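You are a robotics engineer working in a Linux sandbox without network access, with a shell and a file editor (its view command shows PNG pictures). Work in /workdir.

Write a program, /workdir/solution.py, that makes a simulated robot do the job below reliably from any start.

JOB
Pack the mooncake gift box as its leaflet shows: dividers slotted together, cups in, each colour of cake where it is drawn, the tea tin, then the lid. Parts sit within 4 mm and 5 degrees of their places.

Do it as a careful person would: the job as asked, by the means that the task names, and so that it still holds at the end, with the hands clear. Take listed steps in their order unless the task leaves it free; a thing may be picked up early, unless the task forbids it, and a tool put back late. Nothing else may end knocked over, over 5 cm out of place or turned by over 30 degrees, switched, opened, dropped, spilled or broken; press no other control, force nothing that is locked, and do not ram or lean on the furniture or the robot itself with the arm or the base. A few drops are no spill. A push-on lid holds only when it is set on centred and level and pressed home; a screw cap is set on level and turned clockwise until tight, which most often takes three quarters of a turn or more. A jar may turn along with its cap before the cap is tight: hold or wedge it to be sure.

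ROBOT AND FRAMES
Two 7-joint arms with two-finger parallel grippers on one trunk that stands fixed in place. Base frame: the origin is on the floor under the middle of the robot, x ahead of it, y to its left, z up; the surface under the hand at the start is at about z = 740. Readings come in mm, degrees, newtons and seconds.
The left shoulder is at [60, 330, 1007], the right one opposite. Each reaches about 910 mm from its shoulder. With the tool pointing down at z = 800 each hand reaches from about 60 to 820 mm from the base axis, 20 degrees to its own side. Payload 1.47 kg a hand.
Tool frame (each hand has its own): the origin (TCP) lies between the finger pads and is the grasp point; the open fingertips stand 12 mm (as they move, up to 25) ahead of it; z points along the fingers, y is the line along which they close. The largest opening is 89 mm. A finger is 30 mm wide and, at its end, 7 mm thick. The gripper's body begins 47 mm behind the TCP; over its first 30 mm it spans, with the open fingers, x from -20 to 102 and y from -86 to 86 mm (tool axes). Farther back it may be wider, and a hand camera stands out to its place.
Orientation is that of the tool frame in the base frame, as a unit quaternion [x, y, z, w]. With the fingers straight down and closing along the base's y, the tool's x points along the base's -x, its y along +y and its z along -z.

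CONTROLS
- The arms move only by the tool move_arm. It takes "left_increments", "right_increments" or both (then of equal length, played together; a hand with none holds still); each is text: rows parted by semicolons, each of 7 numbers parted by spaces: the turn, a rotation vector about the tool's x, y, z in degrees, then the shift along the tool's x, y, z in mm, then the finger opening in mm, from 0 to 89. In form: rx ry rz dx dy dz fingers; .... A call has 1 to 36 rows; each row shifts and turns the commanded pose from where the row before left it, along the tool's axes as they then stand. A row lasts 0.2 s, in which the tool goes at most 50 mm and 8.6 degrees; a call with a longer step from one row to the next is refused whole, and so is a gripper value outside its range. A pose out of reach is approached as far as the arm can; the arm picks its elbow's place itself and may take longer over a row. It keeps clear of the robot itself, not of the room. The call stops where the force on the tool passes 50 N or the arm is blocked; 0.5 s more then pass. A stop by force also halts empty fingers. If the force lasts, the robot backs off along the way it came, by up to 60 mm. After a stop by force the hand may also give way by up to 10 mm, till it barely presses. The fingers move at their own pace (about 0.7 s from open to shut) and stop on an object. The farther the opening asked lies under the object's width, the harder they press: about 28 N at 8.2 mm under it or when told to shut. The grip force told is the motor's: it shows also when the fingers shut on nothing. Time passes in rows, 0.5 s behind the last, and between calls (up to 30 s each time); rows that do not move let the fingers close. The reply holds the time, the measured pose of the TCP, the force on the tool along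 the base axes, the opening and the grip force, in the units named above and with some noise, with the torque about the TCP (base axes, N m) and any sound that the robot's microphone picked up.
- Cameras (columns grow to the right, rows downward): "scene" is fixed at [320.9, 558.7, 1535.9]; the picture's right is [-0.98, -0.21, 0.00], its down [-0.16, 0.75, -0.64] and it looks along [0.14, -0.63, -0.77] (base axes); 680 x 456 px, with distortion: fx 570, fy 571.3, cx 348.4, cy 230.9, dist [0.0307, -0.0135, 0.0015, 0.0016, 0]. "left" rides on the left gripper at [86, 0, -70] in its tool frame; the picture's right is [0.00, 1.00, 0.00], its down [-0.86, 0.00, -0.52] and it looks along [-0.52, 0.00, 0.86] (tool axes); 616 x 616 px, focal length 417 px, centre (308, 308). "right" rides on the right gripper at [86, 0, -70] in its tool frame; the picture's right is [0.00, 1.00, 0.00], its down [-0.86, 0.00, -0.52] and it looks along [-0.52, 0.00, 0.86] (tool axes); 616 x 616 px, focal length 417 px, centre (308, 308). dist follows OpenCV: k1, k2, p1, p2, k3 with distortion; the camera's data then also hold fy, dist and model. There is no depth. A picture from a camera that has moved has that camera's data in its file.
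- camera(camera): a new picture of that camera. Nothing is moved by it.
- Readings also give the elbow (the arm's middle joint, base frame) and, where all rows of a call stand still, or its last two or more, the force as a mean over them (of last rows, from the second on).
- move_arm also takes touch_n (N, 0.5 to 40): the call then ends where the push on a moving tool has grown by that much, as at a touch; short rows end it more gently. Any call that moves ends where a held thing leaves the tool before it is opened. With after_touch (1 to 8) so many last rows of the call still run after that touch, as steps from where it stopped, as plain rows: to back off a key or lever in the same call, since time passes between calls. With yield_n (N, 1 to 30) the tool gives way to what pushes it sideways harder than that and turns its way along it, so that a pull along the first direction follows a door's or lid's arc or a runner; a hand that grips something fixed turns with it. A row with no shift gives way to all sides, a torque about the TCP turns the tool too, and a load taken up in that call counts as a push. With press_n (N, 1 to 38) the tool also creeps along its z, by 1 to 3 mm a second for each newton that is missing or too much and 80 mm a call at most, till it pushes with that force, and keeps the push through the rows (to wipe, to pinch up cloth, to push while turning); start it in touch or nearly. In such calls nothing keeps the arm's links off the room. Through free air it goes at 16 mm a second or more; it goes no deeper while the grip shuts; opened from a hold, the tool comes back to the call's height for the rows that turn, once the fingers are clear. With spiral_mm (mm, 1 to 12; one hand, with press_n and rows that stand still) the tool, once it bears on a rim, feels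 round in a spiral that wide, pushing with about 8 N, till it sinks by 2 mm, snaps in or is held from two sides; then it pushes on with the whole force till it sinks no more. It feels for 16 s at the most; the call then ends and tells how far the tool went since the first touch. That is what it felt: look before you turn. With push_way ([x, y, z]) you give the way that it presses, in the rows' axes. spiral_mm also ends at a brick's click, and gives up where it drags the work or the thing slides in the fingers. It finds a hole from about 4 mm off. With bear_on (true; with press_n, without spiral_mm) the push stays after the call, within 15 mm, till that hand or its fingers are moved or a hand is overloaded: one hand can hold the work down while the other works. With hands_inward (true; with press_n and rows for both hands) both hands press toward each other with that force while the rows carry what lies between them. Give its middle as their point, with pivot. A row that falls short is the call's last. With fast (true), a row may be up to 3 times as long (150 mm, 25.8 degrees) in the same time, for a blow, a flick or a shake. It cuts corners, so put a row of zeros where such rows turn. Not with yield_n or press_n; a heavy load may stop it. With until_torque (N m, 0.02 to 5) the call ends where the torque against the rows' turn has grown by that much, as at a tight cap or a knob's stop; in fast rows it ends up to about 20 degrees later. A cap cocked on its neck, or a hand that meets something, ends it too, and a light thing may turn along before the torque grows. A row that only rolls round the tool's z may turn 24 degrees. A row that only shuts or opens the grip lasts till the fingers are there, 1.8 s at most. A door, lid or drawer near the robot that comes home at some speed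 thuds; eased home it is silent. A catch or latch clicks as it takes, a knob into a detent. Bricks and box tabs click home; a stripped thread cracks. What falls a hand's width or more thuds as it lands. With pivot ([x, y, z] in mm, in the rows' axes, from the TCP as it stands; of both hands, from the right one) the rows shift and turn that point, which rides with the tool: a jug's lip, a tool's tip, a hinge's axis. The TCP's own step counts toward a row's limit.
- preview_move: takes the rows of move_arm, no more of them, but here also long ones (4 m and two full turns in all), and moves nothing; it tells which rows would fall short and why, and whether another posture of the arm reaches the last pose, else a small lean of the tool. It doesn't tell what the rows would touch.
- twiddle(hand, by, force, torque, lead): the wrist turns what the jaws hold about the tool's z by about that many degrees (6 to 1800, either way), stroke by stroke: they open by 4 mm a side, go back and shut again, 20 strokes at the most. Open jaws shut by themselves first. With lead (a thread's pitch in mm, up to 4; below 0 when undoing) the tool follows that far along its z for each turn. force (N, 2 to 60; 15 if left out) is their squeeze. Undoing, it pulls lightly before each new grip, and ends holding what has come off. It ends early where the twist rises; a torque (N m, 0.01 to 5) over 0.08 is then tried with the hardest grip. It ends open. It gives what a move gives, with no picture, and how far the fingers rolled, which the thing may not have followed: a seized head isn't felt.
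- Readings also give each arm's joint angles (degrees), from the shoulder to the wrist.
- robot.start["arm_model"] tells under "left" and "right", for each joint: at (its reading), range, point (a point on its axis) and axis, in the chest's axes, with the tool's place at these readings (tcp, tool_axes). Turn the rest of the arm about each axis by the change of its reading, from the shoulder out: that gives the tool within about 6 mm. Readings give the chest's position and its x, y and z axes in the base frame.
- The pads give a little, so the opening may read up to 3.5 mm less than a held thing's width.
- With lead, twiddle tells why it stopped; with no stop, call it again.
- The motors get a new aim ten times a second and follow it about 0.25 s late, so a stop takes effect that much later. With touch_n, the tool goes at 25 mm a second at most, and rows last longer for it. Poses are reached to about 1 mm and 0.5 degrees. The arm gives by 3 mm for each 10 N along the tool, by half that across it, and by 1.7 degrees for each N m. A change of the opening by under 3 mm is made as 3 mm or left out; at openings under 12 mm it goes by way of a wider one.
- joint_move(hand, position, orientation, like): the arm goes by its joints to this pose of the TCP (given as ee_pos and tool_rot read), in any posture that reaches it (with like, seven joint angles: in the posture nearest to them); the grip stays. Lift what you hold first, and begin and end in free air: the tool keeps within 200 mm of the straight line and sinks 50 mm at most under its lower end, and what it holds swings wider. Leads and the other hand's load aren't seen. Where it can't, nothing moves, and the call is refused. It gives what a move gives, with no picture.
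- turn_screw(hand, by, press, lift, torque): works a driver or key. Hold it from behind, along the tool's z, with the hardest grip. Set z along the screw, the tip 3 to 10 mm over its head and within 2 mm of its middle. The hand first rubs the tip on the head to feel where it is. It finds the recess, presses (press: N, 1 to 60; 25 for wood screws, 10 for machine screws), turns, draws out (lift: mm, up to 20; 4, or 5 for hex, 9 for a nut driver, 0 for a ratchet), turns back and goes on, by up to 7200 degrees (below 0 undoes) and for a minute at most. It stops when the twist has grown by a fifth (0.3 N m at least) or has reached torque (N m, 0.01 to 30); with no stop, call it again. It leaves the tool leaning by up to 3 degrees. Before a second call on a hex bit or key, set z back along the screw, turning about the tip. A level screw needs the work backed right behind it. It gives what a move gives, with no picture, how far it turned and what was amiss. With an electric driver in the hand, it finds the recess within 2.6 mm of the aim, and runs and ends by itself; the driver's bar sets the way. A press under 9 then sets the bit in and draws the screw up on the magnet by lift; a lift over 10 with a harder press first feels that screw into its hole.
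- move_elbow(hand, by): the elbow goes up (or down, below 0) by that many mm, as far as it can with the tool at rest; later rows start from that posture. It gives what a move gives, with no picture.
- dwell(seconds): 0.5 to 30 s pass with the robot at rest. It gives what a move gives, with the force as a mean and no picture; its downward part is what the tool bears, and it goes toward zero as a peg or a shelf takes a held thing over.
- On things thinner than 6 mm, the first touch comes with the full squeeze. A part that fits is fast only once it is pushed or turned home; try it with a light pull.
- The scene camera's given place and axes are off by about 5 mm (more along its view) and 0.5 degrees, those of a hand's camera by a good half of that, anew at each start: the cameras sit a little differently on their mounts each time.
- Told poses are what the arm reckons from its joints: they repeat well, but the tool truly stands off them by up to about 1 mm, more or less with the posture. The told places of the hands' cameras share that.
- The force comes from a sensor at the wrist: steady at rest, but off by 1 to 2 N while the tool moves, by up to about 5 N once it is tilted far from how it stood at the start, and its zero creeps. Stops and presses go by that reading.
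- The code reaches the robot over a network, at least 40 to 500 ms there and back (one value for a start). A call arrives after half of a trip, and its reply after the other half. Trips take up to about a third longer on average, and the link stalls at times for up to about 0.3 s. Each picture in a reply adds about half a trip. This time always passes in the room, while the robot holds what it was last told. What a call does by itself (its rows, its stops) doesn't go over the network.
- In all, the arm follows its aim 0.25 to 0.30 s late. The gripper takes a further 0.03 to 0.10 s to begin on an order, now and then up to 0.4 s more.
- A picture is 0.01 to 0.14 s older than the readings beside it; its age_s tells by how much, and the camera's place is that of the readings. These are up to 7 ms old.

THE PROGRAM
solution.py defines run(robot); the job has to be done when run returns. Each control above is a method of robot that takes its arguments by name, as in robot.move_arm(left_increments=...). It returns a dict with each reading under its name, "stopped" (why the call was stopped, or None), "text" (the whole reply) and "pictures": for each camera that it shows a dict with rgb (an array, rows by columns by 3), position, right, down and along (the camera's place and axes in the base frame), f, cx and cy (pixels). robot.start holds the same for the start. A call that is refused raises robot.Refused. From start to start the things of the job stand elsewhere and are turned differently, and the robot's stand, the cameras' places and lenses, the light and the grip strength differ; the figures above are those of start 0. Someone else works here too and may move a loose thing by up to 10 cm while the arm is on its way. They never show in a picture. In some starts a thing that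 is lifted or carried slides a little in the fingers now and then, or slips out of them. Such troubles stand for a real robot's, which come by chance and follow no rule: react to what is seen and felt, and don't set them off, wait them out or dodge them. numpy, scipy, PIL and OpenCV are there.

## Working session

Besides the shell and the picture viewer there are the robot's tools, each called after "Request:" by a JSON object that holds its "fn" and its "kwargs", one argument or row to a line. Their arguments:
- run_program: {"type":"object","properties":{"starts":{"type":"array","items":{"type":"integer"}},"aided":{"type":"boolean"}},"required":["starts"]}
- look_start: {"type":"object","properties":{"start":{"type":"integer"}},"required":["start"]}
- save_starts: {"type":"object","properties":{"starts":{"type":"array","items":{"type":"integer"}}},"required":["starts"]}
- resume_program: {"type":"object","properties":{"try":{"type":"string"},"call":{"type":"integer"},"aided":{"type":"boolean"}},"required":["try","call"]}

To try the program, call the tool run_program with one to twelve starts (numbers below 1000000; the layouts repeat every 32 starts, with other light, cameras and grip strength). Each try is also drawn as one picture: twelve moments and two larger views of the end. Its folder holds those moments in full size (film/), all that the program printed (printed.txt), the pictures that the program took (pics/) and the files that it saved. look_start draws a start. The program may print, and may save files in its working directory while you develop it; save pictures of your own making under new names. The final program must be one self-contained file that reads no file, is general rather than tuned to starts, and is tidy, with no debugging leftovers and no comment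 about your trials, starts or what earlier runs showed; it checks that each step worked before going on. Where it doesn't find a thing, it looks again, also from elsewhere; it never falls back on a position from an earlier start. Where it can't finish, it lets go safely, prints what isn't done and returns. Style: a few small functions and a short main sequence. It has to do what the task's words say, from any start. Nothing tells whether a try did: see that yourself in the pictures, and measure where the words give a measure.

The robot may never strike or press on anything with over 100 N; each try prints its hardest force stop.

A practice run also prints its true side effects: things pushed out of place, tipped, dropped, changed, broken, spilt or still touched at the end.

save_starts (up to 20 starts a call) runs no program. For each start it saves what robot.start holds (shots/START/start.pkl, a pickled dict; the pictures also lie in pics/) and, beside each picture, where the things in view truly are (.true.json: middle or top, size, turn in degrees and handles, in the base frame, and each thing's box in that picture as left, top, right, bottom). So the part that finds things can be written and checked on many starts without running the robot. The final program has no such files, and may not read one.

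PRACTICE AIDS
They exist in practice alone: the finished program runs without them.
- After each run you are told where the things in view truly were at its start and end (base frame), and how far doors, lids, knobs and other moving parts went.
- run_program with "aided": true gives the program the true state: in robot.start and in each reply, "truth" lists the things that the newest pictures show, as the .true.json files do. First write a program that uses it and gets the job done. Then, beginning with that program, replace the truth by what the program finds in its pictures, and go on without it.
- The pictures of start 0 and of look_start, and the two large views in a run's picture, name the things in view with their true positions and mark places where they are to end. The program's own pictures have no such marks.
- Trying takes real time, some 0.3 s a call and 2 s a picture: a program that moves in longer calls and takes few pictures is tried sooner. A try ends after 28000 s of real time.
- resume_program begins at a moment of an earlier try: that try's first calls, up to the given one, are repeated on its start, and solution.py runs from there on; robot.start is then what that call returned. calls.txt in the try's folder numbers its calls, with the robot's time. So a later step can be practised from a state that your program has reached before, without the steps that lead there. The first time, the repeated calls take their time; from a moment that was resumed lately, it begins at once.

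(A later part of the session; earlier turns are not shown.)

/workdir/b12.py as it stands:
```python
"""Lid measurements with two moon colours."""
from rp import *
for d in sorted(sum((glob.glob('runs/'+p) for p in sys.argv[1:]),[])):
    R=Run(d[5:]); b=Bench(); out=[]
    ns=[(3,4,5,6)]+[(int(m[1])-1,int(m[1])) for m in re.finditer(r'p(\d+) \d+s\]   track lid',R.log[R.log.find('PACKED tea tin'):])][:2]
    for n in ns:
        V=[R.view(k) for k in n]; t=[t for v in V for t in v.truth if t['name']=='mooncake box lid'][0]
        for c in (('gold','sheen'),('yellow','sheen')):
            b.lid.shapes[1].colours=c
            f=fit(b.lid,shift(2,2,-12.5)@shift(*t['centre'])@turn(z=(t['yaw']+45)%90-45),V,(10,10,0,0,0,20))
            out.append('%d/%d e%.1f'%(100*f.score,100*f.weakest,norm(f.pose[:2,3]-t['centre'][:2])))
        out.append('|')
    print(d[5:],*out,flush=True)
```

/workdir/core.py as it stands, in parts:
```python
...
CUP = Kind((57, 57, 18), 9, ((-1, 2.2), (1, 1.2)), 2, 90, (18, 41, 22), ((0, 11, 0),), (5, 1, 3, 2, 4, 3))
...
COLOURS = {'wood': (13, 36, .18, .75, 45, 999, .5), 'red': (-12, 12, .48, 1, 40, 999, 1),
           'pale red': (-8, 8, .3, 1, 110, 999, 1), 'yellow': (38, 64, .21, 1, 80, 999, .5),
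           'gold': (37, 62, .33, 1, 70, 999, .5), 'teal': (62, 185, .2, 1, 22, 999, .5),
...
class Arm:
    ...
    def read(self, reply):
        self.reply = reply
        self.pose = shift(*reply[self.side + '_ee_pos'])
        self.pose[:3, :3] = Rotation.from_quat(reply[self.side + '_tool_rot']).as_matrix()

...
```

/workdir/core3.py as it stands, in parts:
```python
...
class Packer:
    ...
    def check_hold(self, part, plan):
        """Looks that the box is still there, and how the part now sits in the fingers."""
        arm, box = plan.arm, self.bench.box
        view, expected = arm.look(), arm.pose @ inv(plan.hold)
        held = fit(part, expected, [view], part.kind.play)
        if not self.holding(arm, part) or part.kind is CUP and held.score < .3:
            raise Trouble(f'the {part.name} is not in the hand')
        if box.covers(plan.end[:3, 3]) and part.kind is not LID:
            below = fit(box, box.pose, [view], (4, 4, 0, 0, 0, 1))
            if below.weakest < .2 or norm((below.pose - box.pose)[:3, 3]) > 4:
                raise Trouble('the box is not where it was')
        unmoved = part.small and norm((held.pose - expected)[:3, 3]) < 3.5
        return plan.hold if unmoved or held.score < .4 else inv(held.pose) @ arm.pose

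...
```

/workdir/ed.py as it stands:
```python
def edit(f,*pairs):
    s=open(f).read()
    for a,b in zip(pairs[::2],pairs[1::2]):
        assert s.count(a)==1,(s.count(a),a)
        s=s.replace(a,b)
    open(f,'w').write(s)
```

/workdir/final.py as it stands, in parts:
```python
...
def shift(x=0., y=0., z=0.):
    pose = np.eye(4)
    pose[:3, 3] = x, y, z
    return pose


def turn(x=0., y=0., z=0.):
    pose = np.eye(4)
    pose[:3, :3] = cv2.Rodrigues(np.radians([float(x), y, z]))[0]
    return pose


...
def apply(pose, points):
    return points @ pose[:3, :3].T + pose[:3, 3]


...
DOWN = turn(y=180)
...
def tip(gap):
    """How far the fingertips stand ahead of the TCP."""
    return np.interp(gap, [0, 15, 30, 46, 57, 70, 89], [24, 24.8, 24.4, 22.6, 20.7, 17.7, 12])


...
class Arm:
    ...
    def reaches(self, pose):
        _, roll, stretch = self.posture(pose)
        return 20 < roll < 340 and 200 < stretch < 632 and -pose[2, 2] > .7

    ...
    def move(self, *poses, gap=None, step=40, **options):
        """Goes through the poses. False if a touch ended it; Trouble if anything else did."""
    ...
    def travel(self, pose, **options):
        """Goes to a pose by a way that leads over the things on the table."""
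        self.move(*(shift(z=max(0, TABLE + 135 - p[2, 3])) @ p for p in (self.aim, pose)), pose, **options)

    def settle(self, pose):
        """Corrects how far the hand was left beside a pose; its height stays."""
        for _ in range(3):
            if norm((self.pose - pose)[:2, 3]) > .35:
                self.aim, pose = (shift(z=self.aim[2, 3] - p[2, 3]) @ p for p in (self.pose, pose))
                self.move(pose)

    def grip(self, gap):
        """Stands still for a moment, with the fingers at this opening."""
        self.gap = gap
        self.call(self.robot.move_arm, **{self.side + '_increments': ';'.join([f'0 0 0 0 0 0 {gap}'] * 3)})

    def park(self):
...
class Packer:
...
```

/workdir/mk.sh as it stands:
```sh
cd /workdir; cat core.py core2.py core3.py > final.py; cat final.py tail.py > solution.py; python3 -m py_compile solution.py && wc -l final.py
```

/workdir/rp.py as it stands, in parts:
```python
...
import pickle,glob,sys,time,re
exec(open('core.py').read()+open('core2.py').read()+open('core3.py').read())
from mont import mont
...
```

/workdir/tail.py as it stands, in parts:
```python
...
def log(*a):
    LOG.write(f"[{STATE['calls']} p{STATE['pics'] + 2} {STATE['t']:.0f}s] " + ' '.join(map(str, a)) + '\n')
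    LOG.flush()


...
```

```bash
cd /workdir && grep -H -E "track (short|long) divider True 0\.[3-6]" runs/02[1-4]*/log.txt | grep -v 022_start59 | cut -c6-110; for h in 35 36; do (PATCH="COLOURS['yellow']=($h,)+COLOURS['yellow'][1:]"; export PATCH; (python3 b9.py divider '023*' '024*' '022_start5[1-8]' | tail -2; python3 b10.py 023_start59 022_start57 021_start49) > o$h.txt ) & done; wait; cat o35.txt o36.txt
```

```text
021_start4/log.txt:[115 p42 230s]   track short divider True 0.67/0.45/0.64 [595.7 -29.1 774. ] tilt 0 ER
021_start46/log.txt:[120 p42 273s]   track short divider True 0.68/0.62/0.65 [543.1  37.9 774. ] tilt 0 E
021_start51/log.txt:[109 p34 204s]   track short divider True 0.46/0.39/0.45 [535.8  81.3 774. ] tilt 0 E
021_start51/log.txt:[137 p42 256s]   track short divider True 0.48/0.42/0.47 [529.1 154.3 774. ] tilt 0 E
022_start51/log.txt:[192 p47 358s]   track short divider True 0.47/0.40/0.46 [534.6  81.5 774. ] tilt 0 E
022_start51/log.txt:[220 p55 411s]   track short divider True 0.49/0.43/0.43 [525.7 153.3 774. ] tilt 0 E
(214, 3, 36) [0.6 1.1 1.4] 0 [78.7 89.1] 71.15538875085004
(144, 3, 36) [0.9 1.4 2.2] 0 [71.9 83.4] 64.82988420979495
021_start49 61/48(e5) 45/8 47/8 | 61/53(e5) 63/50(e5) || 88/82(e0) 45/14 54/10 | 71/65(e1) 78/76(e0) ||
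022_start57 78/65(e1) 52/9 58/10 | 72/68(e1) 78/75(e2) || 97/92(e1) 57/10 64/10 | 80/67(e0) 86/79(e1) ||
023_start59 77/68(e1) 65/9 60/10 | 82/77(e1) 82/75(e1) || 97/92(e1) 52/10 63/9 | 72/64(e1) 89/85(e1) ||
(214, 3, 36) [0.6 1.1 1.4] 0 [77.4 82.9] 68.94700506429086
(144, 3, 36) [0.8 1.4 2. ] 0 [70.7 78.7] 64.87862234764596
021_start49 61/49(e4) 49/9 49/8 | 63/54(e5) 65/51(e6) || 88/82(e0) 48/14 56/10 | 76/66(e1) 81/75(e0) ||
022_start57 78/65(e1) 52/9 58/10 | 74/67(e1) 79/76(e2) || 97/92(e1) 57/10 65/10 | 81/69(e0) 88/80(e1) ||
023_start59 78/68(e1) 67/9 60/10 | 85/79(e1) 83/75(e1) || 97/92(e1) 56/10 67/9 | 78/71(e1) 92/86(e1) ||
```

```bash
cd /workdir && python3 - <<'E'
from ed import edit
edit('core.py',"'yellow': (38, 64,","'yellow': (35, 64,")
edit('core3.py',"below.weakest < .2 ","below.weakest < .15 ","or part.kind is CUP and held.score < .3:","or part.small and held.score < .3:")
import re,glob,numpy as np
for f in sorted(glob.glob('runs/02[1-4]*/log.txt')):
    g=re.findall(r'grip (40|36) \(\S+\): (\S+) (\S+)',open(f).read()); g=[x for x in g if float(x[2])>.6]
    print(f[5:16],' '.join(x[2]+('!' if x[0]=='36' else '') for x in g),end=' | ')
E
echo; (python3 b9.py '^yellow' '023*' '022_start5[1-8]' | tail -1 > o1.txt &); python3 b8.py 023_start59 023_start61 023_start67 021_start49 022_start51 022_start57; python3 b12.py 022_start51 023_start59 023_start67; cat o1.txt; grep -l -i dent runs/*/printed.txt runs/*/*.txt 2>/dev/null | head -3
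```

```text
021_start4/ 6.6 6.4 6.8 6.1 6.2 8.5 6.2 8.0 8.2 | 021_start44 5.3 6.8 6.3 6.0 6.5 | 021_start46 8.6 7.3 6.1 5.3 5.8 | 021_start47 6.9 8.7 6.7 5.0 8.7 | 021_start48 8.1 6.8 8.6 6.3 7.5 | 021_start49 6.1 7.2 6.3 7.0 6.4 | 021_start50 7.0 6.9 4.9 6.4 6.8 | 021_start51 2.3! 2.1! | 022_start51 5.5 6.7 6.0 6.6 7.2 7.2 5.8 | 022_start52 7.1 7.9 9.3 6.6 8.0 | 022_start53 6.7 7.0 8.5 7.8 5.3 | 022_start54 4.6 5.5 5.0 4.3 4.6 | 022_start56 8.6 7.8 9.4 8.5 8.6 | 022_start57 7.2 6.9 7.5 7.3 6.0 | 022_start58 7.3 8.1 7.8 6.5 6.8 | 022_start59  | 023_start59 7.3 9.1 7.8 7.8 8.1 | 023_start60 6.6 8.9 7.0 8.2 8.1 | 023_start61 6.3 4.7 5.9 6.1 7.0 | 023_start62 6.6 5.3 5.4 7.0 4.4 | 023_start63 5.9 6.1 6.6 3.7 3.9 5.8 6.2 | 023_start66 7.2 6.9 4.5 6.0 4.7 8.6 6.5 | 023_start67 5.9 7.2 6.1 5.3 4.4 6.1 | 023_start69 7.4 6.9 6.7 6.9 6.3 | 023_start70 6.9 6.3 8.9 7.8 8.3 | 023_start71 5.2 5.8 6.7 6.6 5.3 6.2 | 023_start72 5.0 6.1 7.4 6.2 6.6 4.6 | 023_start75 7.2 7.1 7.3 6.8 7.0 5.3 | 024_start73 6.3 6.0 5.4 4.9 4.8 6.2 | 024_start74 6.1 8.9 7.7 8.8 9.0 6.2 7.1 | 024_start77 7.0 6.7 6.9 6.7 6.5 5.0 | 024_start87 4.6 6.1 6.7 5.7 6.1 6.2 4.3 | 
021_start49 lon 61 !e6 t0/0, sho 63 !e5 t0/0, sho 61 !e5 t0/0, cup 68, cup 67, cup 65, cup 64, cup 61, yel 66/19, pin 61/0, gre 65/14, whi 64/27, pur 68/0, tea 66/32
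022_start51 lon 72, sho 75, sho 74, cup 85, cup 79, cup 75, cup 74, cup 65, yel 70/14, pin 64/0, gre 73/18, whi 71/35, pur 72/14, tea 70/30
022_start57 lon 78, sho 78, sho 73, cup 85, cup 84, cup 84, cup 84, cup 81, yel 85/19, pin 76/0, gre 93/17, whi 47/32, pur 90/8, tea 87/37
023_start59 lon 77, sho 83, sho 82, cup 89, cup 88, cup 88, cup 84, cup 83, yel 68/18, pin 83/19, gre 79/18, whi 94/31, pur 91/16, tea 78/30
023_start61 lon 83, sho 88, sho 87, cup 82, cup 80, cup 79, cup 76, cup 66, yel 84/22, pin 85/0, gre 84/12, whi 75/38, pur 75/0, tea 85/33
023_start67 lon 78, sho 78, sho 78, cup 88, cup 85, cup 85, cup 78, cup 69, yel 93/24, pin 79/18, gre 93/37, whi 91/32, pur 94/23, tea 87/42
022_start51 73/68 e1.2 73/68 e1.2 | 58/32 e0.9 84/58 e0.3 | 51/17 e0.6 85/61 e0.6 |
023_start59 67/61 e0.6 67/60 e0.6 | 90/68 e1.4 90/68 e1.4 | 88/68 e1.9 88/68 e1.9 |
023_start67 73/62 e0.7 73/62 e0.7 | 89/77 e0.9 89/77 e0.9 | 86/67 e0.9 86/67 e0.9 |
(46, 46, 31) [0.9 1.4 2. ] 0 [68.2 78.7] 60.4110080632921
```

```bash
cd /workdir && ls runs/013_start5 runs/023_start59 runs | tr '\n' ' ' | cut -c1-1500; echo; grep -r -i -l -E "dent|squash|crush|spoil" runs --include=*.txt | head; for r in runs/01[4-8]*; do echo $r; head -c 700 $r/printed.txt; [ -f $r/log.txt ] && head -c 500 $r/log.txt; done | cut -c1-200 | head -70
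```

```text
runs: 002_start1 004_start0 005_start0 006_start0 007_start0 008_start0 009_start11 009_start13 009_start23 009_start4 009_start5 009_start6 010_start0 010_start1 010_start11 010_start2 011_start0 011_start1 011_start11 011_start2 012_start1 012_start11 012_start3 012_start4 012_start5 012_start6 012_start7 012_start8 013_start1 013_start13 013_start23 013_start4 013_start5 013_start8 014_start1 014_start5 015_start1 015_start5 016_start1 016_start33 016_start37 017_start1 017_start65 018_start1 019_start1 019_start10 019_start23 019_start4 019_start9 020_start1 020_start12 020_start14 020_start15 020_start16 020_start4 021_start4 021_start44 021_start46 021_start47 021_start48 021_start49 021_start50 021_start51 022_start51 022_start52 022_start53 022_start54 022_start56 022_start57 022_start58 022_start59 023_start59 023_start60 023_start61 023_start62 023_start63 023_start66 023_start67 023_start69 023_start70 023_start71 023_start72 023_start75 024_start73 024_start74 024_start77 024_start87  runs/013_start5: calls.txt film.png log.txt printed.txt rec.pkl solution.py  runs/023_start59: calls.txt film film.png log.txt pics printed.txt rec.pkl solution.py 

runs/014_start1
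air [(np.float64(45.0), '44.8/0.1'), (np.float64(44.5), '44.8/0.2'), (np.float64(44.0), '44.0/0.2'), (np.float64(43.5), '44.0/0.0'), (np.float64(43.0), '42.8/0.1'), (np.float64(42.5), '42.8/0.1'), (np
air ramp [(np.float64(45.0), '44.8/0.0'), (np.float64(44.0), '44.0/0.1'), (np.float64(43.0), '42.8/0.0'), (np.float64(42.0), '42.0/0.0'), (np.float64(41.0), '40.9/0.0')]
cake runs/014_start5
air [(np.float64(45.0), '44.8/0.0'), (np.float64(44.5), '44.8/0.2'), (np.float64(44.0), '44.0/0.0'), (np.float64(43.5), '44.0/0.0'), (np.float64(43.0), '42.9/0.1'), (np.float64(42.5), '42.9/0.1'), (np
air ramp [(np.float64(45.0), '44.8/0.1'), (np.float64(44.0), '44.0/0.1'), (np.float64(43.0), '42.9/0.1'), (np.float64(42.0), '42.2/0.1'), (np.float64(41.0), '40.7/0.2')]
cake runs/015_start1
mooncake [ 570. -349.  767.] rel yaw 22.0
   41 42.8/4.5(2.0) 42.8/4.8 42.8/4.4 | 42.8/4.4(2.0) 42.8/4.6 42.8/4.2 | 42.3/2.0(1.3) 40.3/0.0 40.9/0.1 | 40.9/0.0(1.5) 40.9/0.1 40.9/0.4
   41 40.9/0.1(1.2) 40.9/0.0 40.9/0.1 | 40.9/0.1(1.3) 40.9/0.2 40.9/0.0 | 40.9/0.1(1.3) 40.9/0.0 40.9/0.0 | 40.9/0.0(1.2) 40.9/0.0 40.9/0.0
   41 40.9/0.1(1.3) 40.9/0.0 40.9/0.0 | 40.9/0.0(1.5) 40.9/0.1 40.9/0.1 | 40.9/0.0(1.3) 40.9/0.1 40.9/0.0 | 40.9/0.1(1.3) 40.9/0.0 40.9/0.1
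   gauge 41 40.9/0.1(1.2) 40.9/0.0 40.runs/015_start5
mooncake [ 645. -342.  767.] rel yaw 80.0
   41 42.9/4.2(1.1) 42.9/4.3 42.9/4.3 | 42.5/5.5(1.6) 42.5/5.3 42.5/5.0 | 42.9/4.2(1.0) 42.9/3.8 42.9/3.9 | 41.4/9.0(1.6) 42.9/4.9 42.9/4.7
   41 42.9/3.7(1.1) 42.5/4.9 42.5/4.5 | 42.9/4.9(1.1) 42.9/3.5 42.9/3.6 | 42.5/4.8(1.1) 42.5/4.9 42.5/4.6 | 42.9/3.4(1.3) 42.9/3.4 42.9/3.9
   41 42.5/5.0(1.1) 42.5/4.3 42.5/4.4 | 42.9/3.9(1.1) 42.9/3.6 42.9/3.7 | 42.5/4.4(1.1) 42.5/4.2 42.5/4.1 | 42.9/3.6(1.1) 42.9/3.7 42.9/3.6
   gauge 41 42.5/4.4(1.1) 42.5/4.8 42.runs/016_start1
mooncake [ 570. -349.  767.] rel yaw 22.0
   43.5 41.2/20.1(1.3) 43.7/0.0 | 43.7/0.0(1.5) 43.7/0.1 | 43.7/0.1(1.2) 43.7/0.0 | 43.7/0.0(1.2) 43.7/0.1 up 0.0 z0.0
   43.5 43.7/0.1(1.2) 43.7/0.1 | 43.7/0.2(1.2) 43.7/0.1 | 43.7/0.1(1.2) 43.7/0.0 | 43.7/0.1(1.2) 43.7/0.1 up 0.1 z0.0
   43.5 43.7/0.1(1.3) 43.7/0.1 | 43.7/0.1(1.3) 43.7/0.2 | 43.7/0.1(1.2) 43.7/0.0 | 43.7/0.1(1.2) 43.7/0.1 up 0.1 z0.0
mooncake [ 571. -193.  767.] rel yaw 18.0
   44 44.0/0.8(1.3) 44.0/1.0 | 44.5/0.4(1.2) 44.5/0.9 | 44.5/runs/016_start33
mooncake [ 570. -349.  767.] rel yaw 22.0
   43.5 42.8/15.0(1.1) 44.8/0.0 | 44.0/0.0(1.0) 44.0/0.1 | 44.0/0.0(1.0) 44.0/0.1 | 44.0/0.1(1.3) 44.0/0.1 up 0.1 z0.0
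   43.5 44.0/0.0(1.1) 44.0/0.0 | 44.0/0.0(1.0) 44.0/0.0 | 44.0/0.1(1.1) 44.0/0.1 | 44.0/0.1(1.0) 44.0/0.2 up 0.0 z0.0
   43.5 44.0/0.0(1.0) 44.0/0.1 | 44.0/0.1(1.0) 44.0/0.1 | 44.0/0.0(1.0) 44.0/0.0 | 44.0/0.1(1.0) 44.0/0.1 up 0.1 z0.0
mooncake [ 571. -193.  767.] rel yaw 18.0
   44 44.5/0.6(1.3) 44.5/1.1 | 44.5/0.2(1.1) 44.5/0.1 | 44.0/runs/016_start37
mooncake [ 645. -342.  767.] rel yaw 80.0
   43.5 43.2/13.3(1.1) 43.6/0.4 | 43.9/1.2(1.2) 43.9/0.9 | 43.6/1.1(1.0) 43.6/1.2 | 43.9/1.0(1.1) 43.9/0.9 up 0.9 z26.0
   43.5 43.9/1.1(1.1) 43.9/0.6 | 43.6/1.7(1.0) 43.6/1.4 | 43.9/1.0(1.0) 43.9/0.4 | 43.9/1.1(1.0) 43.9/0.5 up 0.8 z26.0
   43.5 43.6/0.8(1.1) 43.6/1.3 | 43.9/0.3(1.1) 43.9/0.4 | 43.9/1.0(1.0) 43.9/0.8 | 43.6/1.6(1.0) 43.6/1.3 up 1.0 z25.0
mooncake [ 486. -154.  767.] rel yaw 87.0
   44 44.4/2.4(1.1) 44.4/2.0 | 41.5/19.6(1.1) 43.9/0.0 | 4runs/017_start1
air 46 [(2.5, '45.9/0.2', '42.8/0.2'), (3.0, '45.9/0.1', '42.8/0.1'), (3.5, '45.9/0.1', '42.8/0.0'), (4, '45.9/0.0', '42.0/0.1'), (4.5, '45.9/0.0', '40.9/0.0'), (5, '45.9/0.0', '40.9/0.1'), (5.5, '45.
air 45.3 [(2.5, '44.8/0.1', '42.0/0.1'), (3.0, '44.8/0.1', '42.0/0.0'), (3.5, '44.8/0.1', '42.0/0.0'), (4, '44.8/0.0', '40.9/0.0'), (4.5, '44.8/0.0', '40.9/0.0'), (5, '44.8/0.1', '40.0/0.0'), (5.5, '4
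air 46 [(2.5, '45.9/0.1', '42.9/0.1'), (3.0, '45.9/0.0', '42.9/0.1'), (3.5, '45.9/0.2', '42.9/0.1'), (4, '45.9/0.1', '42.1/0.1'), (4.5, '45.9/0.0', '42.1/0.1'), (5, '45.9/0.0', '40.8/0.1'), (5.5, '45.
air 45.3 [(2.5, '44.8/0.1', '41.6/0.0'), (3.0, '44.8/0.0', '41.6/0.1'), (3.5, '44.8/0.1', '41.6/0.0'), (4, '45.6/0.0', '41.6/0.0'), (4.5, '45.6/0.0', '40.8/0.0'), (5, '45.6/0.0', '40.8/0.1'), (5.5, '4
mooncake [ 570. -349.  767.] rel yaw 22.0
   62 41 mv 42.8/4.5(2.0) 42.8/4.7 | 42.8/4.5(1.6) 42.8/4.3 | 41.2/0.1(2.6) 41.7/0.0 | 41.7/0.0(1.5) 41.7/0.0 | 41.7/0.0(1.6) 41.7/0.1
   62 41 mv 41.7/0.0(1.5) 41.7/0.0 | 41.7/0.1(1.4) 41.7/0.1 | 41.7/0.1(1.4) 41.7/0.1 | 41.7/0.0(1.4) 41.7/0.0 | 41.7/0.1(1.4) 41.7/0.0
   62 41 mv 41.7/0.1(1.7) 41.7/0.1 | 41.7/0.0(1.7) 41.7/0.0 | 41.7/0.1(1.4) 41.7/0.0 | 41.7/0.1(1.4) 41.7/0.0 | 41.7/0.0(1.5) 41.7/0.1
mooncake [ 571. -193.  767.] rel yaw 18.0
   62 39.5 
```

```bash
cd /workdir && grep -v '^air' runs/017_start1/log.txt | cut -c1-175 | sed -n '5,22p'; echo; cut -c1-230 runs/018_start1/log.txt | head -24; sed -n '/^def run/,$p' runs/018_start1/solution.py | tail -32
```

```text
mooncake [ 571. -193.  767.] rel yaw 18.0
   47.2 41 40.9/0.1(2.1) 41.2/0.7 | 41.2/0.3(1.3) 41.2/0.7 | 41.2/0.2(1.2) 41.2/0.3 | 41.2/0.0(1.2) 41.2/0.0 | 41.2/0.1(1.2) 41.2/0.1 | 41.7/0.1(1.2) 41.7/0.0
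   47.2 41 41.7/0.0(1.3) 41.7/0.1 | 41.7/0.0(1.3) 41.7/0.1 | 41.7/0.1(1.3) 41.7/0.0 | 41.7/0.1(1.3) 41.7/0.1 | 41.7/0.0(1.2) 41.7/0.1 | 41.7/0.1(1.2) 41.7/0.1
   47.2 41 41.7/0.0(1.2) 41.7/0.1 | 41.7/0.0(1.2) 41.7/0.1 | 41.7/0.1(1.3) 41.7/0.1 | 41.7/0.0(1.2) 41.7/0.0 | 41.7/0.1(1.3) 41.7/0.1 | 40.9/1.1(1.3) 40.9/0.7
mooncake [ 467. -316.  767.] rel yaw 49.0
   46.6 40.4 41.7/7.6(2.0) 42.0/5.5 | 42.0/5.0(2.1) 42.0/4.5 | 42.0/5.6(2.0) 42.0/5.6 | 42.0/4.6(2.1) 42.0/4.0 | 36.7/0.1(2.0) 40.9/0.1 | 40.9/0.1(1.3) 40.9/0.0
   46.6 40.4 40.9/0.1(1.2) 40.9/0.0 | 40.9/0.1(1.2) 40.9/0.1 | 40.9/0.1(1.2) 40.9/0.0 | 40.9/0.2(1.3) 40.9/0.0 | 40.9/0.0(1.2) 40.9/0.0 | 40.0/0.1(1.3) 40.0/0.0
   46.6 40.4 40.0/0.0(1.2) 40.0/0.2 | 40.0/0.0(1.2) 40.0/0.1 | 40.0/0.0(1.3) 40.0/0.0 | 40.0/0.1(1.3) 40.0/0.0 | 40.0/0.1(1.2) 40.0/0.0 | 40.0/0.1(1.2) 40.0/0.0

mooncake [ 570. -349.  767.] rel yaw 22.0
   62 41 mv 42.8/4.5(2.0) 42.8/4.7 | 42.8/4.5(1.6) 42.8/4.3 | 41.2/0.1(2.6) 41.7/0.0 | 41.7/0.0(1.5) 41.7/0.0 | 41.7/0.0(1.6) 41.7/0.1
   62 41 mv 41.7/0.0(1.5) 41.7/0.0 | 41.7/0.1(1.4) 41.7/0.1 | 41.7/0.1(1.4) 41.7/0.1 | 41.7/0.0(1.4) 41.7/0.0 | 41.7/0.1(1.4) 41.7/0.0
   62 41 mv 41.7/0.1(1.7) 41.7/0.1 | 41.7/0.0(1.7) 41.7/0.0 | 41.7/0.1(1.4) 41.7/0.0 | 41.7/0.1(1.4) 41.7/0.0 | 41.7/0.0(1.5) 41.7/0.1
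mooncake [ 571. -193.  767.] rel yaw 18.0
   62 39.5 g 41.2/8.8(2.0) 40.9/6.9 | 41.2/5.7(1.8) 41.2/5.9 | 41.2/5.4(2.0) 41.2/5.4 | 41.2/5.6(2.0) 41.2/4.7 | 40.9/5.6(2.0) 40.9/5.8
   62 39.5 g 40.9/6.2(1.2) 40.9/6.1 | 40.3/0.0(2.1) 40.3/0.6 | 40.0/1.2(1.3) 40.0/1.5 | 39.2/0.1(2.0) 39.2/0.0 | 39.2/0.0(1.2) 39.2/0.0
   62 39.5 g 39.2/0.0(1.3) 39.2/0.1 | 39.2/0.1(1.2) 39.2/0.1 | 39.2/0.0(1.2) 39.2/0.1 | 39.2/0.0(1.2) 39.2/0.1 | 39.2/0.2(1.2) 39.2/0.0
mooncake [ 467. -316.  767.] rel yaw 49.0
   62 38.5 g 40.3/8.0(2.0) 40.3/7.5 | 40.3/8.2(1.4) 40.3/8.3 | 40.0/6.7(2.0) 40.0/6.5 | 40.3/5.0(2.0) 40.3/5.6 | 40.0/6.7(1.8) 40.0/6.6
   62 38.5 g 40.0/5.6(1.8) 40.0/5.5 | 40.0/5.8(2.0) 40.0/5.6 | 40.0/5.4(2.0) 40.0/5.4 | 40.0/5.0(2.0) 40.0/5.4 | 40.0/5.8(1.8) 40.0/5.9
   62 38.5 g 40.0/5.9(2.0) 40.0/4.9 | 40.0/5.3(1.8) 40.0/5.6 | 40.0/4.8(2.0) 40.0/5.2 | 40.0/5.4(2.0) 40.0/5.6 | 40.0/5.1(1.8) 40.0/5.5
tea tin [ 481. -236.  772.] rel yaw 60.0
   tin moving 52 53.2/26.9(1.9) 53.2/27.4 | 53.2/27.3(1.4) 53.2/26.7
   tin moving 51.5 53.2/18.3(1.4) 53.2/18.0 | 53.2/18.1(1.4) 53.2/17.8
   tin moving 51 53.2/17.6(1.6) 53.2/17.7 | 53.2/17.2(1.3) 53.2/17.6
   tin moving 50 53.2/17.9(1.6) 53.2/17.9 | 53.2/18.7(1.4) 53.2/18.0
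   tin moving 49 53.2/17.9(1.7) 53.2/18.6 | 53.2/18.6(1.2) 53.2/18.5
   tin moving 48 53.2/16.9(2.2) 53.2/16.2 | 53.2/16.5(2.0) 53.2/17.1
   tin moving 47 53.2/27.1(2.4) 53.2/27.4 | 53.2/26.8(2.2) 53.2/26.9
   tin moving 46 53.2/27.5(2.2) 53.2/27.2 | 53.2/26.8(2.1) 53.2/27.1
        arm.gap = gaps[-1]
        arm.call(robot.move_arm, right_increments=';'.join(f'0 0 0 0 0 0 {x}' for x in gaps))
        return f"{arm.reply['right_finger_gap']:.1f}/{arm.reply['right_grasp_force']:.1f}"
    cakes = [t for t in T if t['name'] == 'mooncake' and t['tilt'] < 3 and t['centre'][0] < 700]
    cakes += [t for t in T if t['name'] == 'tea tin' and t['tilt'] < 3]
    n = 0
    for t in cakes:
        c = np.array(t['centre'], float)
        others = np.array([o['centre'] for o in T if o is not t and o['name'] in ('mooncake', 'cake cup', 'tea tin')])
        best = None
        for yaw in range(0, 360, 15):
            P = shift(*c[:2], c[2] + .5 + 15.5 - 19) @ turn(z=yaw) @ DOWN @ shift(z=-tip(43))
            if arm.reaches(P) and arm.reaches(shift(z=90) @ P):
                room = min(norm(others[:, :2] - apply(P, np.array([0, s * 38., 0]))[:2], axis=1).min() for s in (1, -1))
                if best is None or room > best[0]: best = room, P, yaw
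        if best is None or best[0] < 48 or c[1] > -130: continue
        P = best[1]
        arm.travel(shift(z=70) @ P, gap=62 if t['name'] == 'mooncake' else 70); arm.move(P, step=10); arm.settle(P)
        print(t['name'], c, 'rel yaw', (best[2] - t['yaw']) % 90, file=out)
        def mv(x):
            arm.gap = x
            arm.call(robot.move_arm, right_increments=f'0 0 0 0.3 0 0 {x};0 0 0 -0.3 0 0 {x}')
            return f"{arm.reply['right_finger_gap']:.1f}/{arm.reply['right_grasp_force']:.1f}"
        def once(o, x, f):
            g(o); t0 = arm.reply['t']; r = f(x); dt = arm.reply['t'] - t0
            return f"{r}({dt:.1f}) {f(x)}"
        if t['name'] == 'tea tin':
            for x in (52, 51.5, 51, 50, 49, 48, 47, 46): print('   tin moving', x, once(70, x, mv), '|', once(70, x, g), file=out, flush=True)
            g(70, 70, 70); arm.move(shift(z=70) @ P); continue
        o, x, f = ((62, 41, mv), (62, 39.5, g), (62, 38.5, g))[n % 3]; n += 1
        for k in range(3): print('  ', o, x, f.__name__, ' | '.join(once(o, x, f) for i in range(5)), file=out, flush=True)
        g(62, 62, 62); arm.move(shift(z=70) @ P)
```

```bash
cd /workdir && sh mk.sh && cp final.py solution.py && cat >> solution.py <<'E'


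def run(robot):
    out = open('log.txt', 'w')
    p = Packer(robot); arm = p.arms[1]; p.arms[0].park(); arm.park()
    arm.travel(shift(580, -480, 1090) @ turn(z=90) @ DOWN)
    T = robot.camera(camera='right')['truth']
    n = 0
    for t in [t for t in T if t['name'] == 'mooncake' and t['tilt'] < 3 and t['centre'][0] < 700]:
        c = np.array(t['centre'], float)
        others = np.array([o['centre'] for o in T if o is not t and o['name'] in ('mooncake', 'cake cup', 'tea tin')])
        top = None
        for yaw in range(0, 360, 15):
            P = shift(*c[:2], c[2] + .5 + 15.5 - 13.5) @ turn(z=yaw) @ DOWN @ shift(z=-tip(40))
            if arm.reaches(P) and arm.reaches(shift(z=90) @ P):
                room = min(norm(others[:, :2] - apply(P, np.array([0, s * 38., 0]))[:2], axis=1).min() for s in (1, -1))
                if top is None or room > top[0]: top = room, P, yaw
        box = [o for o in T if o['name'] == 'mooncake box'][0]
        if top is None or top[0] < 48 or c[1] > box['centre'][1] - 165: continue
        P = top[1]
        arm.travel(shift(z=70) @ P, gap=62); arm.move(P, step=5, touch_n=4); arm.settle(P)
        row = []
        for x in [41] * 14 + [40, 40, 41, 41]:
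            arm.grip(x); row.append(f"{arm.reply['right_grasp_force']:.1f}" + '*' * (x == 40))
            arm.grip(51); arm.move(shift(z=5) @ P, gap=62); arm.move(P, step=5, touch_n=4)
        print(*row, file=out, flush=True)
        arm.move(shift(z=70) @ P)
E
```

```text
817 final.py
```

Request:
{"fn": "run_program", "kwargs": {
  "starts": [1,54,56,59,63],
  "aided": true
}}

```text
start 1: the program crashed; ended at 13 s after 4 calls; force stops 0; side effects: none; picture: runs/025_start1/film.png
truly, at the start (base frame, mm): long divider middle [550.0, 258.0, 770.0], turned -90.0 degrees; short divider middle [460.0, 259.0, 770.0], turned -90.0 degrees; short divider middle [505.0, 258.0, 770.0], turned -90.0 degrees; cake cup middle [693.0, 52.0, 761.0], turned -90.0 degrees; mooncake middle [570.0, -349.0, 767.0], turned 83.0 degrees; cake cup middle [725.0, -93.0, 761.0], turned 170.0 degrees; mooncake middle [571.0, -193.0, 767.0], turned 162.0 degrees; cake cup middle [763.0, -374.0, 758.0], turned 80.0 degrees; mooncake middle [765.0, -282.0, 767.0], turned 82.0 degrees; cake cup middle [652.0, -215.0, 761.0], turned 127.0 degrees; mooncake middle [467.0, -316.0, 767.0], turned -34.0 degrees; cake cup middle [656.0, -330.0, 761.0], turned -99.0 degrees; mooncake middle [431.0, -33.0, 767.0], turned -178.0 degrees; tea tin middle [481.0, -236.0, 772.0], turned -90.0 degrees; mooncake box lid middle [675.0, 242.0, 774.0], turned -90.0 degrees; mooncake box middle [543.0, 8.0, 776.0], turned -90.0 degrees
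truly, at the end (base frame, mm): long divider middle [550.0, 258.0, 770.0], turned -90.0 degrees; short divider middle [460.0, 259.0, 770.0], turned -90.0 degrees; short divider middle [505.0, 258.0, 770.0], turned -90.0 degrees; cake cup middle [693.0, 52.0, 761.0], turned -90.0 degrees; mooncake middle [570.0, -349.0, 767.0], turned 83.0 degrees; cake cup middle [725.0, -93.0, 761.0], turned 170.0 degrees; mooncake middle [571.0, -193.0, 767.0], turned 162.0 degrees; cake cup middle [763.0, -374.0, 758.0], turned 80.0 degrees; mooncake middle [765.0, -282.0, 767.0], turned 82.0 degrees; cake cup middle [652.0, -215.0, 761.0], turned 127.0 degrees; mooncake middle [467.0, -316.0, 767.0], turned -34.0 degrees; cake cup middle [656.0, -330.0, 761.0], turned -99.0 degrees; mooncake middle [431.0, -33.0, 767.0], turned -178.0 degrees; tea tin middle [481.0, -236.0, 772.0], turned -90.0 degrees; mooncake box lid middle [675.0, 242.0, 774.0], turned -90.0 degrees
Traceback (most recent call last):
  File "solution.py", line 835, in run
    box = [o for o in T if o['name'] == 'mooncake box'][0]
          ~~~~~~~~~~~~~~~~~~~~~~~~~~~~~~~~~~~~~~~~~~~~~^^^
IndexError: list index out of range

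start 54: the program crashed; ended at 13 s after 4 calls; force stops 0; side effects: none; picture: runs/025_start54/film.png
truly, at the start (base frame, mm): long divider middle [464.0, 313.0, 770.0], turned -91.0 degrees; short divider middle [374.0, 314.0, 770.0], turned -91.0 degrees; short divider middle [419.0, 313.0, 770.0], turned -91.0 degrees; cake cup middle [621.0, 115.0, 761.0], turned 30.0 degrees; mooncake middle [510.0, -266.0, 767.0], turned -2.0 degrees; cake cup middle [622.0, 27.0, 761.0], turned -179.0 degrees; mooncake middle [414.0, -278.0, 767.0], turned 79.0 degrees; cake cup middle [633.0, -101.0, 761.0], turned 7.0 degrees; mooncake middle [473.0, -183.0, 767.0], turned -51.0 degrees; cake cup middle [681.0, -303.0, 758.0], turned -164.0 degrees; mooncake middle [601.0, -272.0, 767.0], turned -77.0 degrees; cake cup middle [595.0, -187.0, 761.0], turned 164.0 degrees; mooncake middle [475.0, -103.0, 767.0], turned -11.0 degrees; tea tin middle [388.0, -181.0, 772.0], turned -91.0 degrees; mooncake box lid middle [588.0, 295.0, 774.0], turned -91.0 degrees; mooncake box middle [453.0, 63.0, 776.0], turned -91.0 degrees
truly, at the end (base frame, mm): long divider middle [464.0, 313.0, 770.0], turned -91.0 degrees; short divider middle [374.0, 314.0, 770.0], turned -91.0 degrees; short divider middle [419.0, 313.0, 770.0], turned -91.0 degrees; cake cup middle [621.0, 115.0, 761.0], turned 30.0 degrees; mooncake middle [510.0, -266.0, 767.0], turned -2.0 degrees; cake cup middle [622.0, 27.0, 761.0], turned -179.0 degrees; mooncake middle [414.0, -278.0, 767.0], turned 79.0 degrees; cake cup middle [633.0, -101.0, 761.0], turned 7.0 degrees; mooncake middle [473.0, -183.0, 767.0], turned -51.0 degrees; cake cup middle [681.0, -303.0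, 758.0], turned -164.0 degrees; mooncake middle [601.0, -272.0, 767.0], turned -77.0 degrees; cake cup middle [595.0, -187.0, 761.0], turned 164.0 degrees; mooncake middle [475.0, -103.0, 767.0], turned -11.0 degrees; tea tin middle [388.0, -181.0, 772.0], turned -91.0 degrees; mooncake box lid middle [588.0, 295.0, 774.0], turned -91.0 degrees
Traceback (most recent call last):
  File "solution.py", line 835, in run
    box = [o for o in T if o['name'] == 'mooncake box'][0]
          ~~~~~~~~~~~~~~~~~~~~~~~~~~~~~~~~~~~~~~~~~~~~~^^^
IndexError: list index out of range

start 56: the program crashed; ended at 10 s after 4 calls; force stops 0; side effects: none; picture: runs/025_start56/film.png
truly, at the start (base frame, mm): long divider middle [592.0, 211.0, 770.0], turned -91.0 degrees; short divider middle [502.0, 213.0, 770.0], turned -91.0 degrees; short divider middle [547.0, 212.0, 770.0], turned -91.0 degrees; cake cup middle [461.0, 75.0, 759.0], turned -11.0 degrees; mooncake middle [695.0, -382.0, 767.0], turned 87.0 degrees; cake cup middle [768.0, -95.0, 761.0], turned -48.0 degrees; mooncake middle [481.0, -199.0, 767.0], turned -71.0 degrees; cake cup middle [732.0, -175.0, 761.0], turned -91.0 degrees; mooncake middle [605.0, -284.0, 767.0], turned -51.0 degrees; cake cup middle [700.0, -270.0, 761.0], turned -112.0 degrees; mooncake middle [530.0, -396.0, 767.0], turned -90.0 degrees; cake cup middle [769.0, -392.0, 761.0], turned -160.0 degrees; mooncake middle [606.0, -204.0, 767.0], turned -11.0 degrees; tea tin middle [520.0, -283.0, 772.0], turned -91.0 degrees; mooncake box lid middle [716.0, 195.0, 774.0], turned -91.0 degrees; mooncake box middle [583.0, -38.0, 776.0], turned -91.0 degrees
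truly, at the end (base frame, mm): long divider middle [592.0, 211.0, 770.0], turned -91.0 degrees; short divider middle [502.0, 213.0, 770.0], turned -91.0 degrees; short divider middle [547.0, 212.0, 770.0], turned -91.0 degrees; cake cup middle [461.0, 75.0, 759.0], turned -11.0 degrees; mooncake middle [695.0, -382.0, 767.0], turned 87.0 degrees; cake cup middle [768.0, -95.0, 761.0], turned -48.0 degrees; mooncake middle [481.0, -199.0, 767.0], turned -71.0 degrees; cake cup middle [732.0, -175.0, 761.0], turned -91.0 degrees; mooncake middle [605.0, -284.0, 767.0], turned -51.0 degrees; cake cup middle [700.0, -270.0, 761.0], turned -112.0 degrees; mooncake middle [530.0, -396.0, 767.0], turned -90.0 degrees; cake cup middle [769.0, -392.0, 761.0], turned -160.0 degrees; mooncake middle [606.0, -204.0, 767.0], turned -11.0 degrees; tea tin middle [520.0, -283.0, 772.0], turned -91.0 degrees; mooncake box lid middle [716.0, 195.0, 774.0], turned -91.0 degrees
Traceback (most recent call last):
  File "solution.py", line 835, in run
    box = [o for o in T if o['name'] == 'mooncake box'][0]
          ~~~~~~~~~~~~~~~~~~~~~~~~~~~~~~~~~~~~~~~~~~~~~^^^
IndexError: list index out of range

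start 59: the program crashed; ended at 13 s after 4 calls; force stops 0; side effects: none; picture: runs/025_start59/film.png
truly, at the start (base frame, mm): long divider middle [598.0, 235.0, 770.0], turned -95.0 degrees; short divider middle [508.0, 243.0, 770.0], turned -95.0 degrees; short divider middle [553.0, 239.0, 770.0], turned -95.0 degrees; cake cup middle [757.0, 33.0, 761.0], turned -177.0 degrees; mooncake middle [523.0, -189.0, 767.0], turned 86.0 degrees; cake cup middle [717.0, -71.0, 761.0], turned -95.0 degrees; mooncake middle [429.0, -142.0, 762.0], turned 145.0 degrees; cake cup middle [709.0, -161.0, 761.0], turned -95.0 degrees; mooncake middle [664.0, -356.0, 767.0], turned 7.0 degrees; cake cup middle [719.0, -276.0, 761.0], turned -109.0 degrees; mooncake middle [634.0, -264.0, 767.0], turned 127.0 degrees; cake cup middle [759.0, -369.0, 761.0], turned -160.0 degrees; mooncake middle [613.0, -178.0, 767.0], turned 63.0 degrees; tea tin middle [490.0, -252.0, 772.0], turned -95.0 degrees; mooncake box lid middle [721.0, 209.0, 774.0], turned -95.0 degrees; mooncake box middle [571.0, -13.0, 776.0], turned -95.0 degrees
truly, at the end (base frame, mm): long divider middle [598.0, 235.0, 770.0], turned -95.0 degrees; short divider middle [508.0, 243.0, 770.0], turned -95.0 degrees; short divider middle [553.0, 239.0, 770.0], turned -95.0 degrees; cake cup middle [757.0, 33.0, 761.0], turned -177.0 degrees; mooncake middle [523.0, -189.0, 767.0], turned 86.0 degrees; cake cup middle [717.0, -71.0, 761.0], turned -95.0 degrees; mooncake middle [429.0, -142.0, 762.0], turned 145.0 degrees; cake cup middle [709.0, -161.0, 761.0], turned -95.0 degrees; mooncake middle [664.0, -356.0, 767.0], turned 7.0 degrees; cake cup middle [719.0, -276.0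, 761.0], turned -109.0 degrees; mooncake middle [634.0, -264.0, 767.0], turned 127.0 degrees; cake cup middle [759.0, -369.0, 761.0], turned -160.0 degrees; mooncake middle [613.0, -178.0, 767.0], turned 63.0 degrees; tea tin middle [490.0, -252.0, 772.0], turned -95.0 degrees; mooncake box lid middle [721.0, 209.0, 774.0], turned -95.0 degrees
Traceback (most recent call last):
  File "solution.py", line 835, in run
    box = [o for o in T if o['name'] == 'mooncake box'][0]
          ~~~~~~~~~~~~~~~~~~~~~~~~~~~~~~~~~~~~~~~~~~~~~^^^
IndexError: list index out of range

start 63: the program crashed; ended at 14 s after 4 calls; force stops 0; side effects: none; picture: runs/025_start63/film.png
truly, at the start (base frame, mm): long divider middle [465.0, 312.0, 770.0], turned -84.0 degrees; short divider middle [376.0, 303.0, 770.0], turned -84.0 degrees; short divider middle [420.0, 307.0, 770.0], turned -84.0 degrees; cake cup middle [630.0, 122.0, 761.0], turned -84.0 degrees; mooncake middle [754.0, -260.0, 764.0], turned 23.0 degrees; cake cup middle [618.0, 36.0, 761.0], turned -90.0 degrees; mooncake middle [530.0, -285.0, 767.0], turned -92.0 degrees; cake cup middle [648.0, -57.0, 761.0], turned -84.0 degrees; mooncake middle [637.0, -266.0, 767.0], turned -98.0 degrees; cake cup middle [713.0, -179.0, 761.0], turned 148.0 degrees; mooncake middle [438.0, -296.0, 767.0], turned 30.0 degrees; cake cup middle [413.0, -111.0, 761.0], turned 110.0 degrees; mooncake middle [570.0, -93.0, 767.0], turned -49.0 degrees; tea tin middle [451.0, -187.0, 772.0], turned -84.0 degrees; mooncake box lid middle [591.0, 309.0, 774.0], turned -84.0 degrees; mooncake box middle [486.0, 62.0, 776.0], turned -84.0 degrees
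truly, at the end (base frame, mm): long divider middle [465.0, 312.0, 770.0], turned -84.0 degrees; short divider middle [376.0, 303.0, 770.0], turned -84.0 degrees; short divider middle [420.0, 307.0, 770.0], turned -84.0 degrees; cake cup middle [630.0, 122.0, 761.0], turned -84.0 degrees; mooncake middle [754.0, -260.0, 764.0], turned 23.0 degrees; cake cup middle [618.0, 36.0, 761.0], turned -90.0 degrees; mooncake middle [530.0, -285.0, 767.0], turned -92.0 degrees; cake cup middle [648.0, -57.0, 761.0], turned -84.0 degrees; mooncake middle [637.0, -266.0, 767.0], turned -98.0 degrees; cake cup middle [713.0, -179.0, 761.0], turned 148.0 degrees; mooncake middle [438.0, -296.0, 767.0], turned 30.0 degrees; cake cup middle [413.0, -111.0, 761.0], turned 110.0 degrees; mooncake middle [570.0, -93.0, 767.0], turned -49.0 degrees; tea tin middle [451.0, -187.0, 772.0], turned -84.0 degrees; mooncake box lid middle [591.0, 309.0, 774.0], turned -84.0 degrees; staff t-shirt middle [652.0, 615.0, 784.0], its own corners (two of the hem, then the upper outer ends) [[559.0, 596.0, 744.0], [661.0, 635.0, 742.0], [585.0, 478.0, 752.0], [577.0, 667.0, 741.0]], the middle of its top edge [766.0, 594.0, 745.0], 12% lying open
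Traceback (most recent call last):
  File "solution.py", line 835, in run
    box = [o for o in T if o['name'] == 'mooncake box'][0]
          ~~~~~~~~~~~~~~~~~~~~~~~~~~~~~~~~~~~~~~~~~~~~~^^^
IndexError: list index out of range
```

```bash
cd /workdir && tail -n 9 runs/025*/log.txt; sh mk.sh
```

```text
==> runs/025_start1/log.txt <==

==> runs/025_start54/log.txt <==

==> runs/025_start56/log.txt <==

==> runs/025_start59/log.txt <==

==> runs/025_start63/log.txt <==
817 final.py
```

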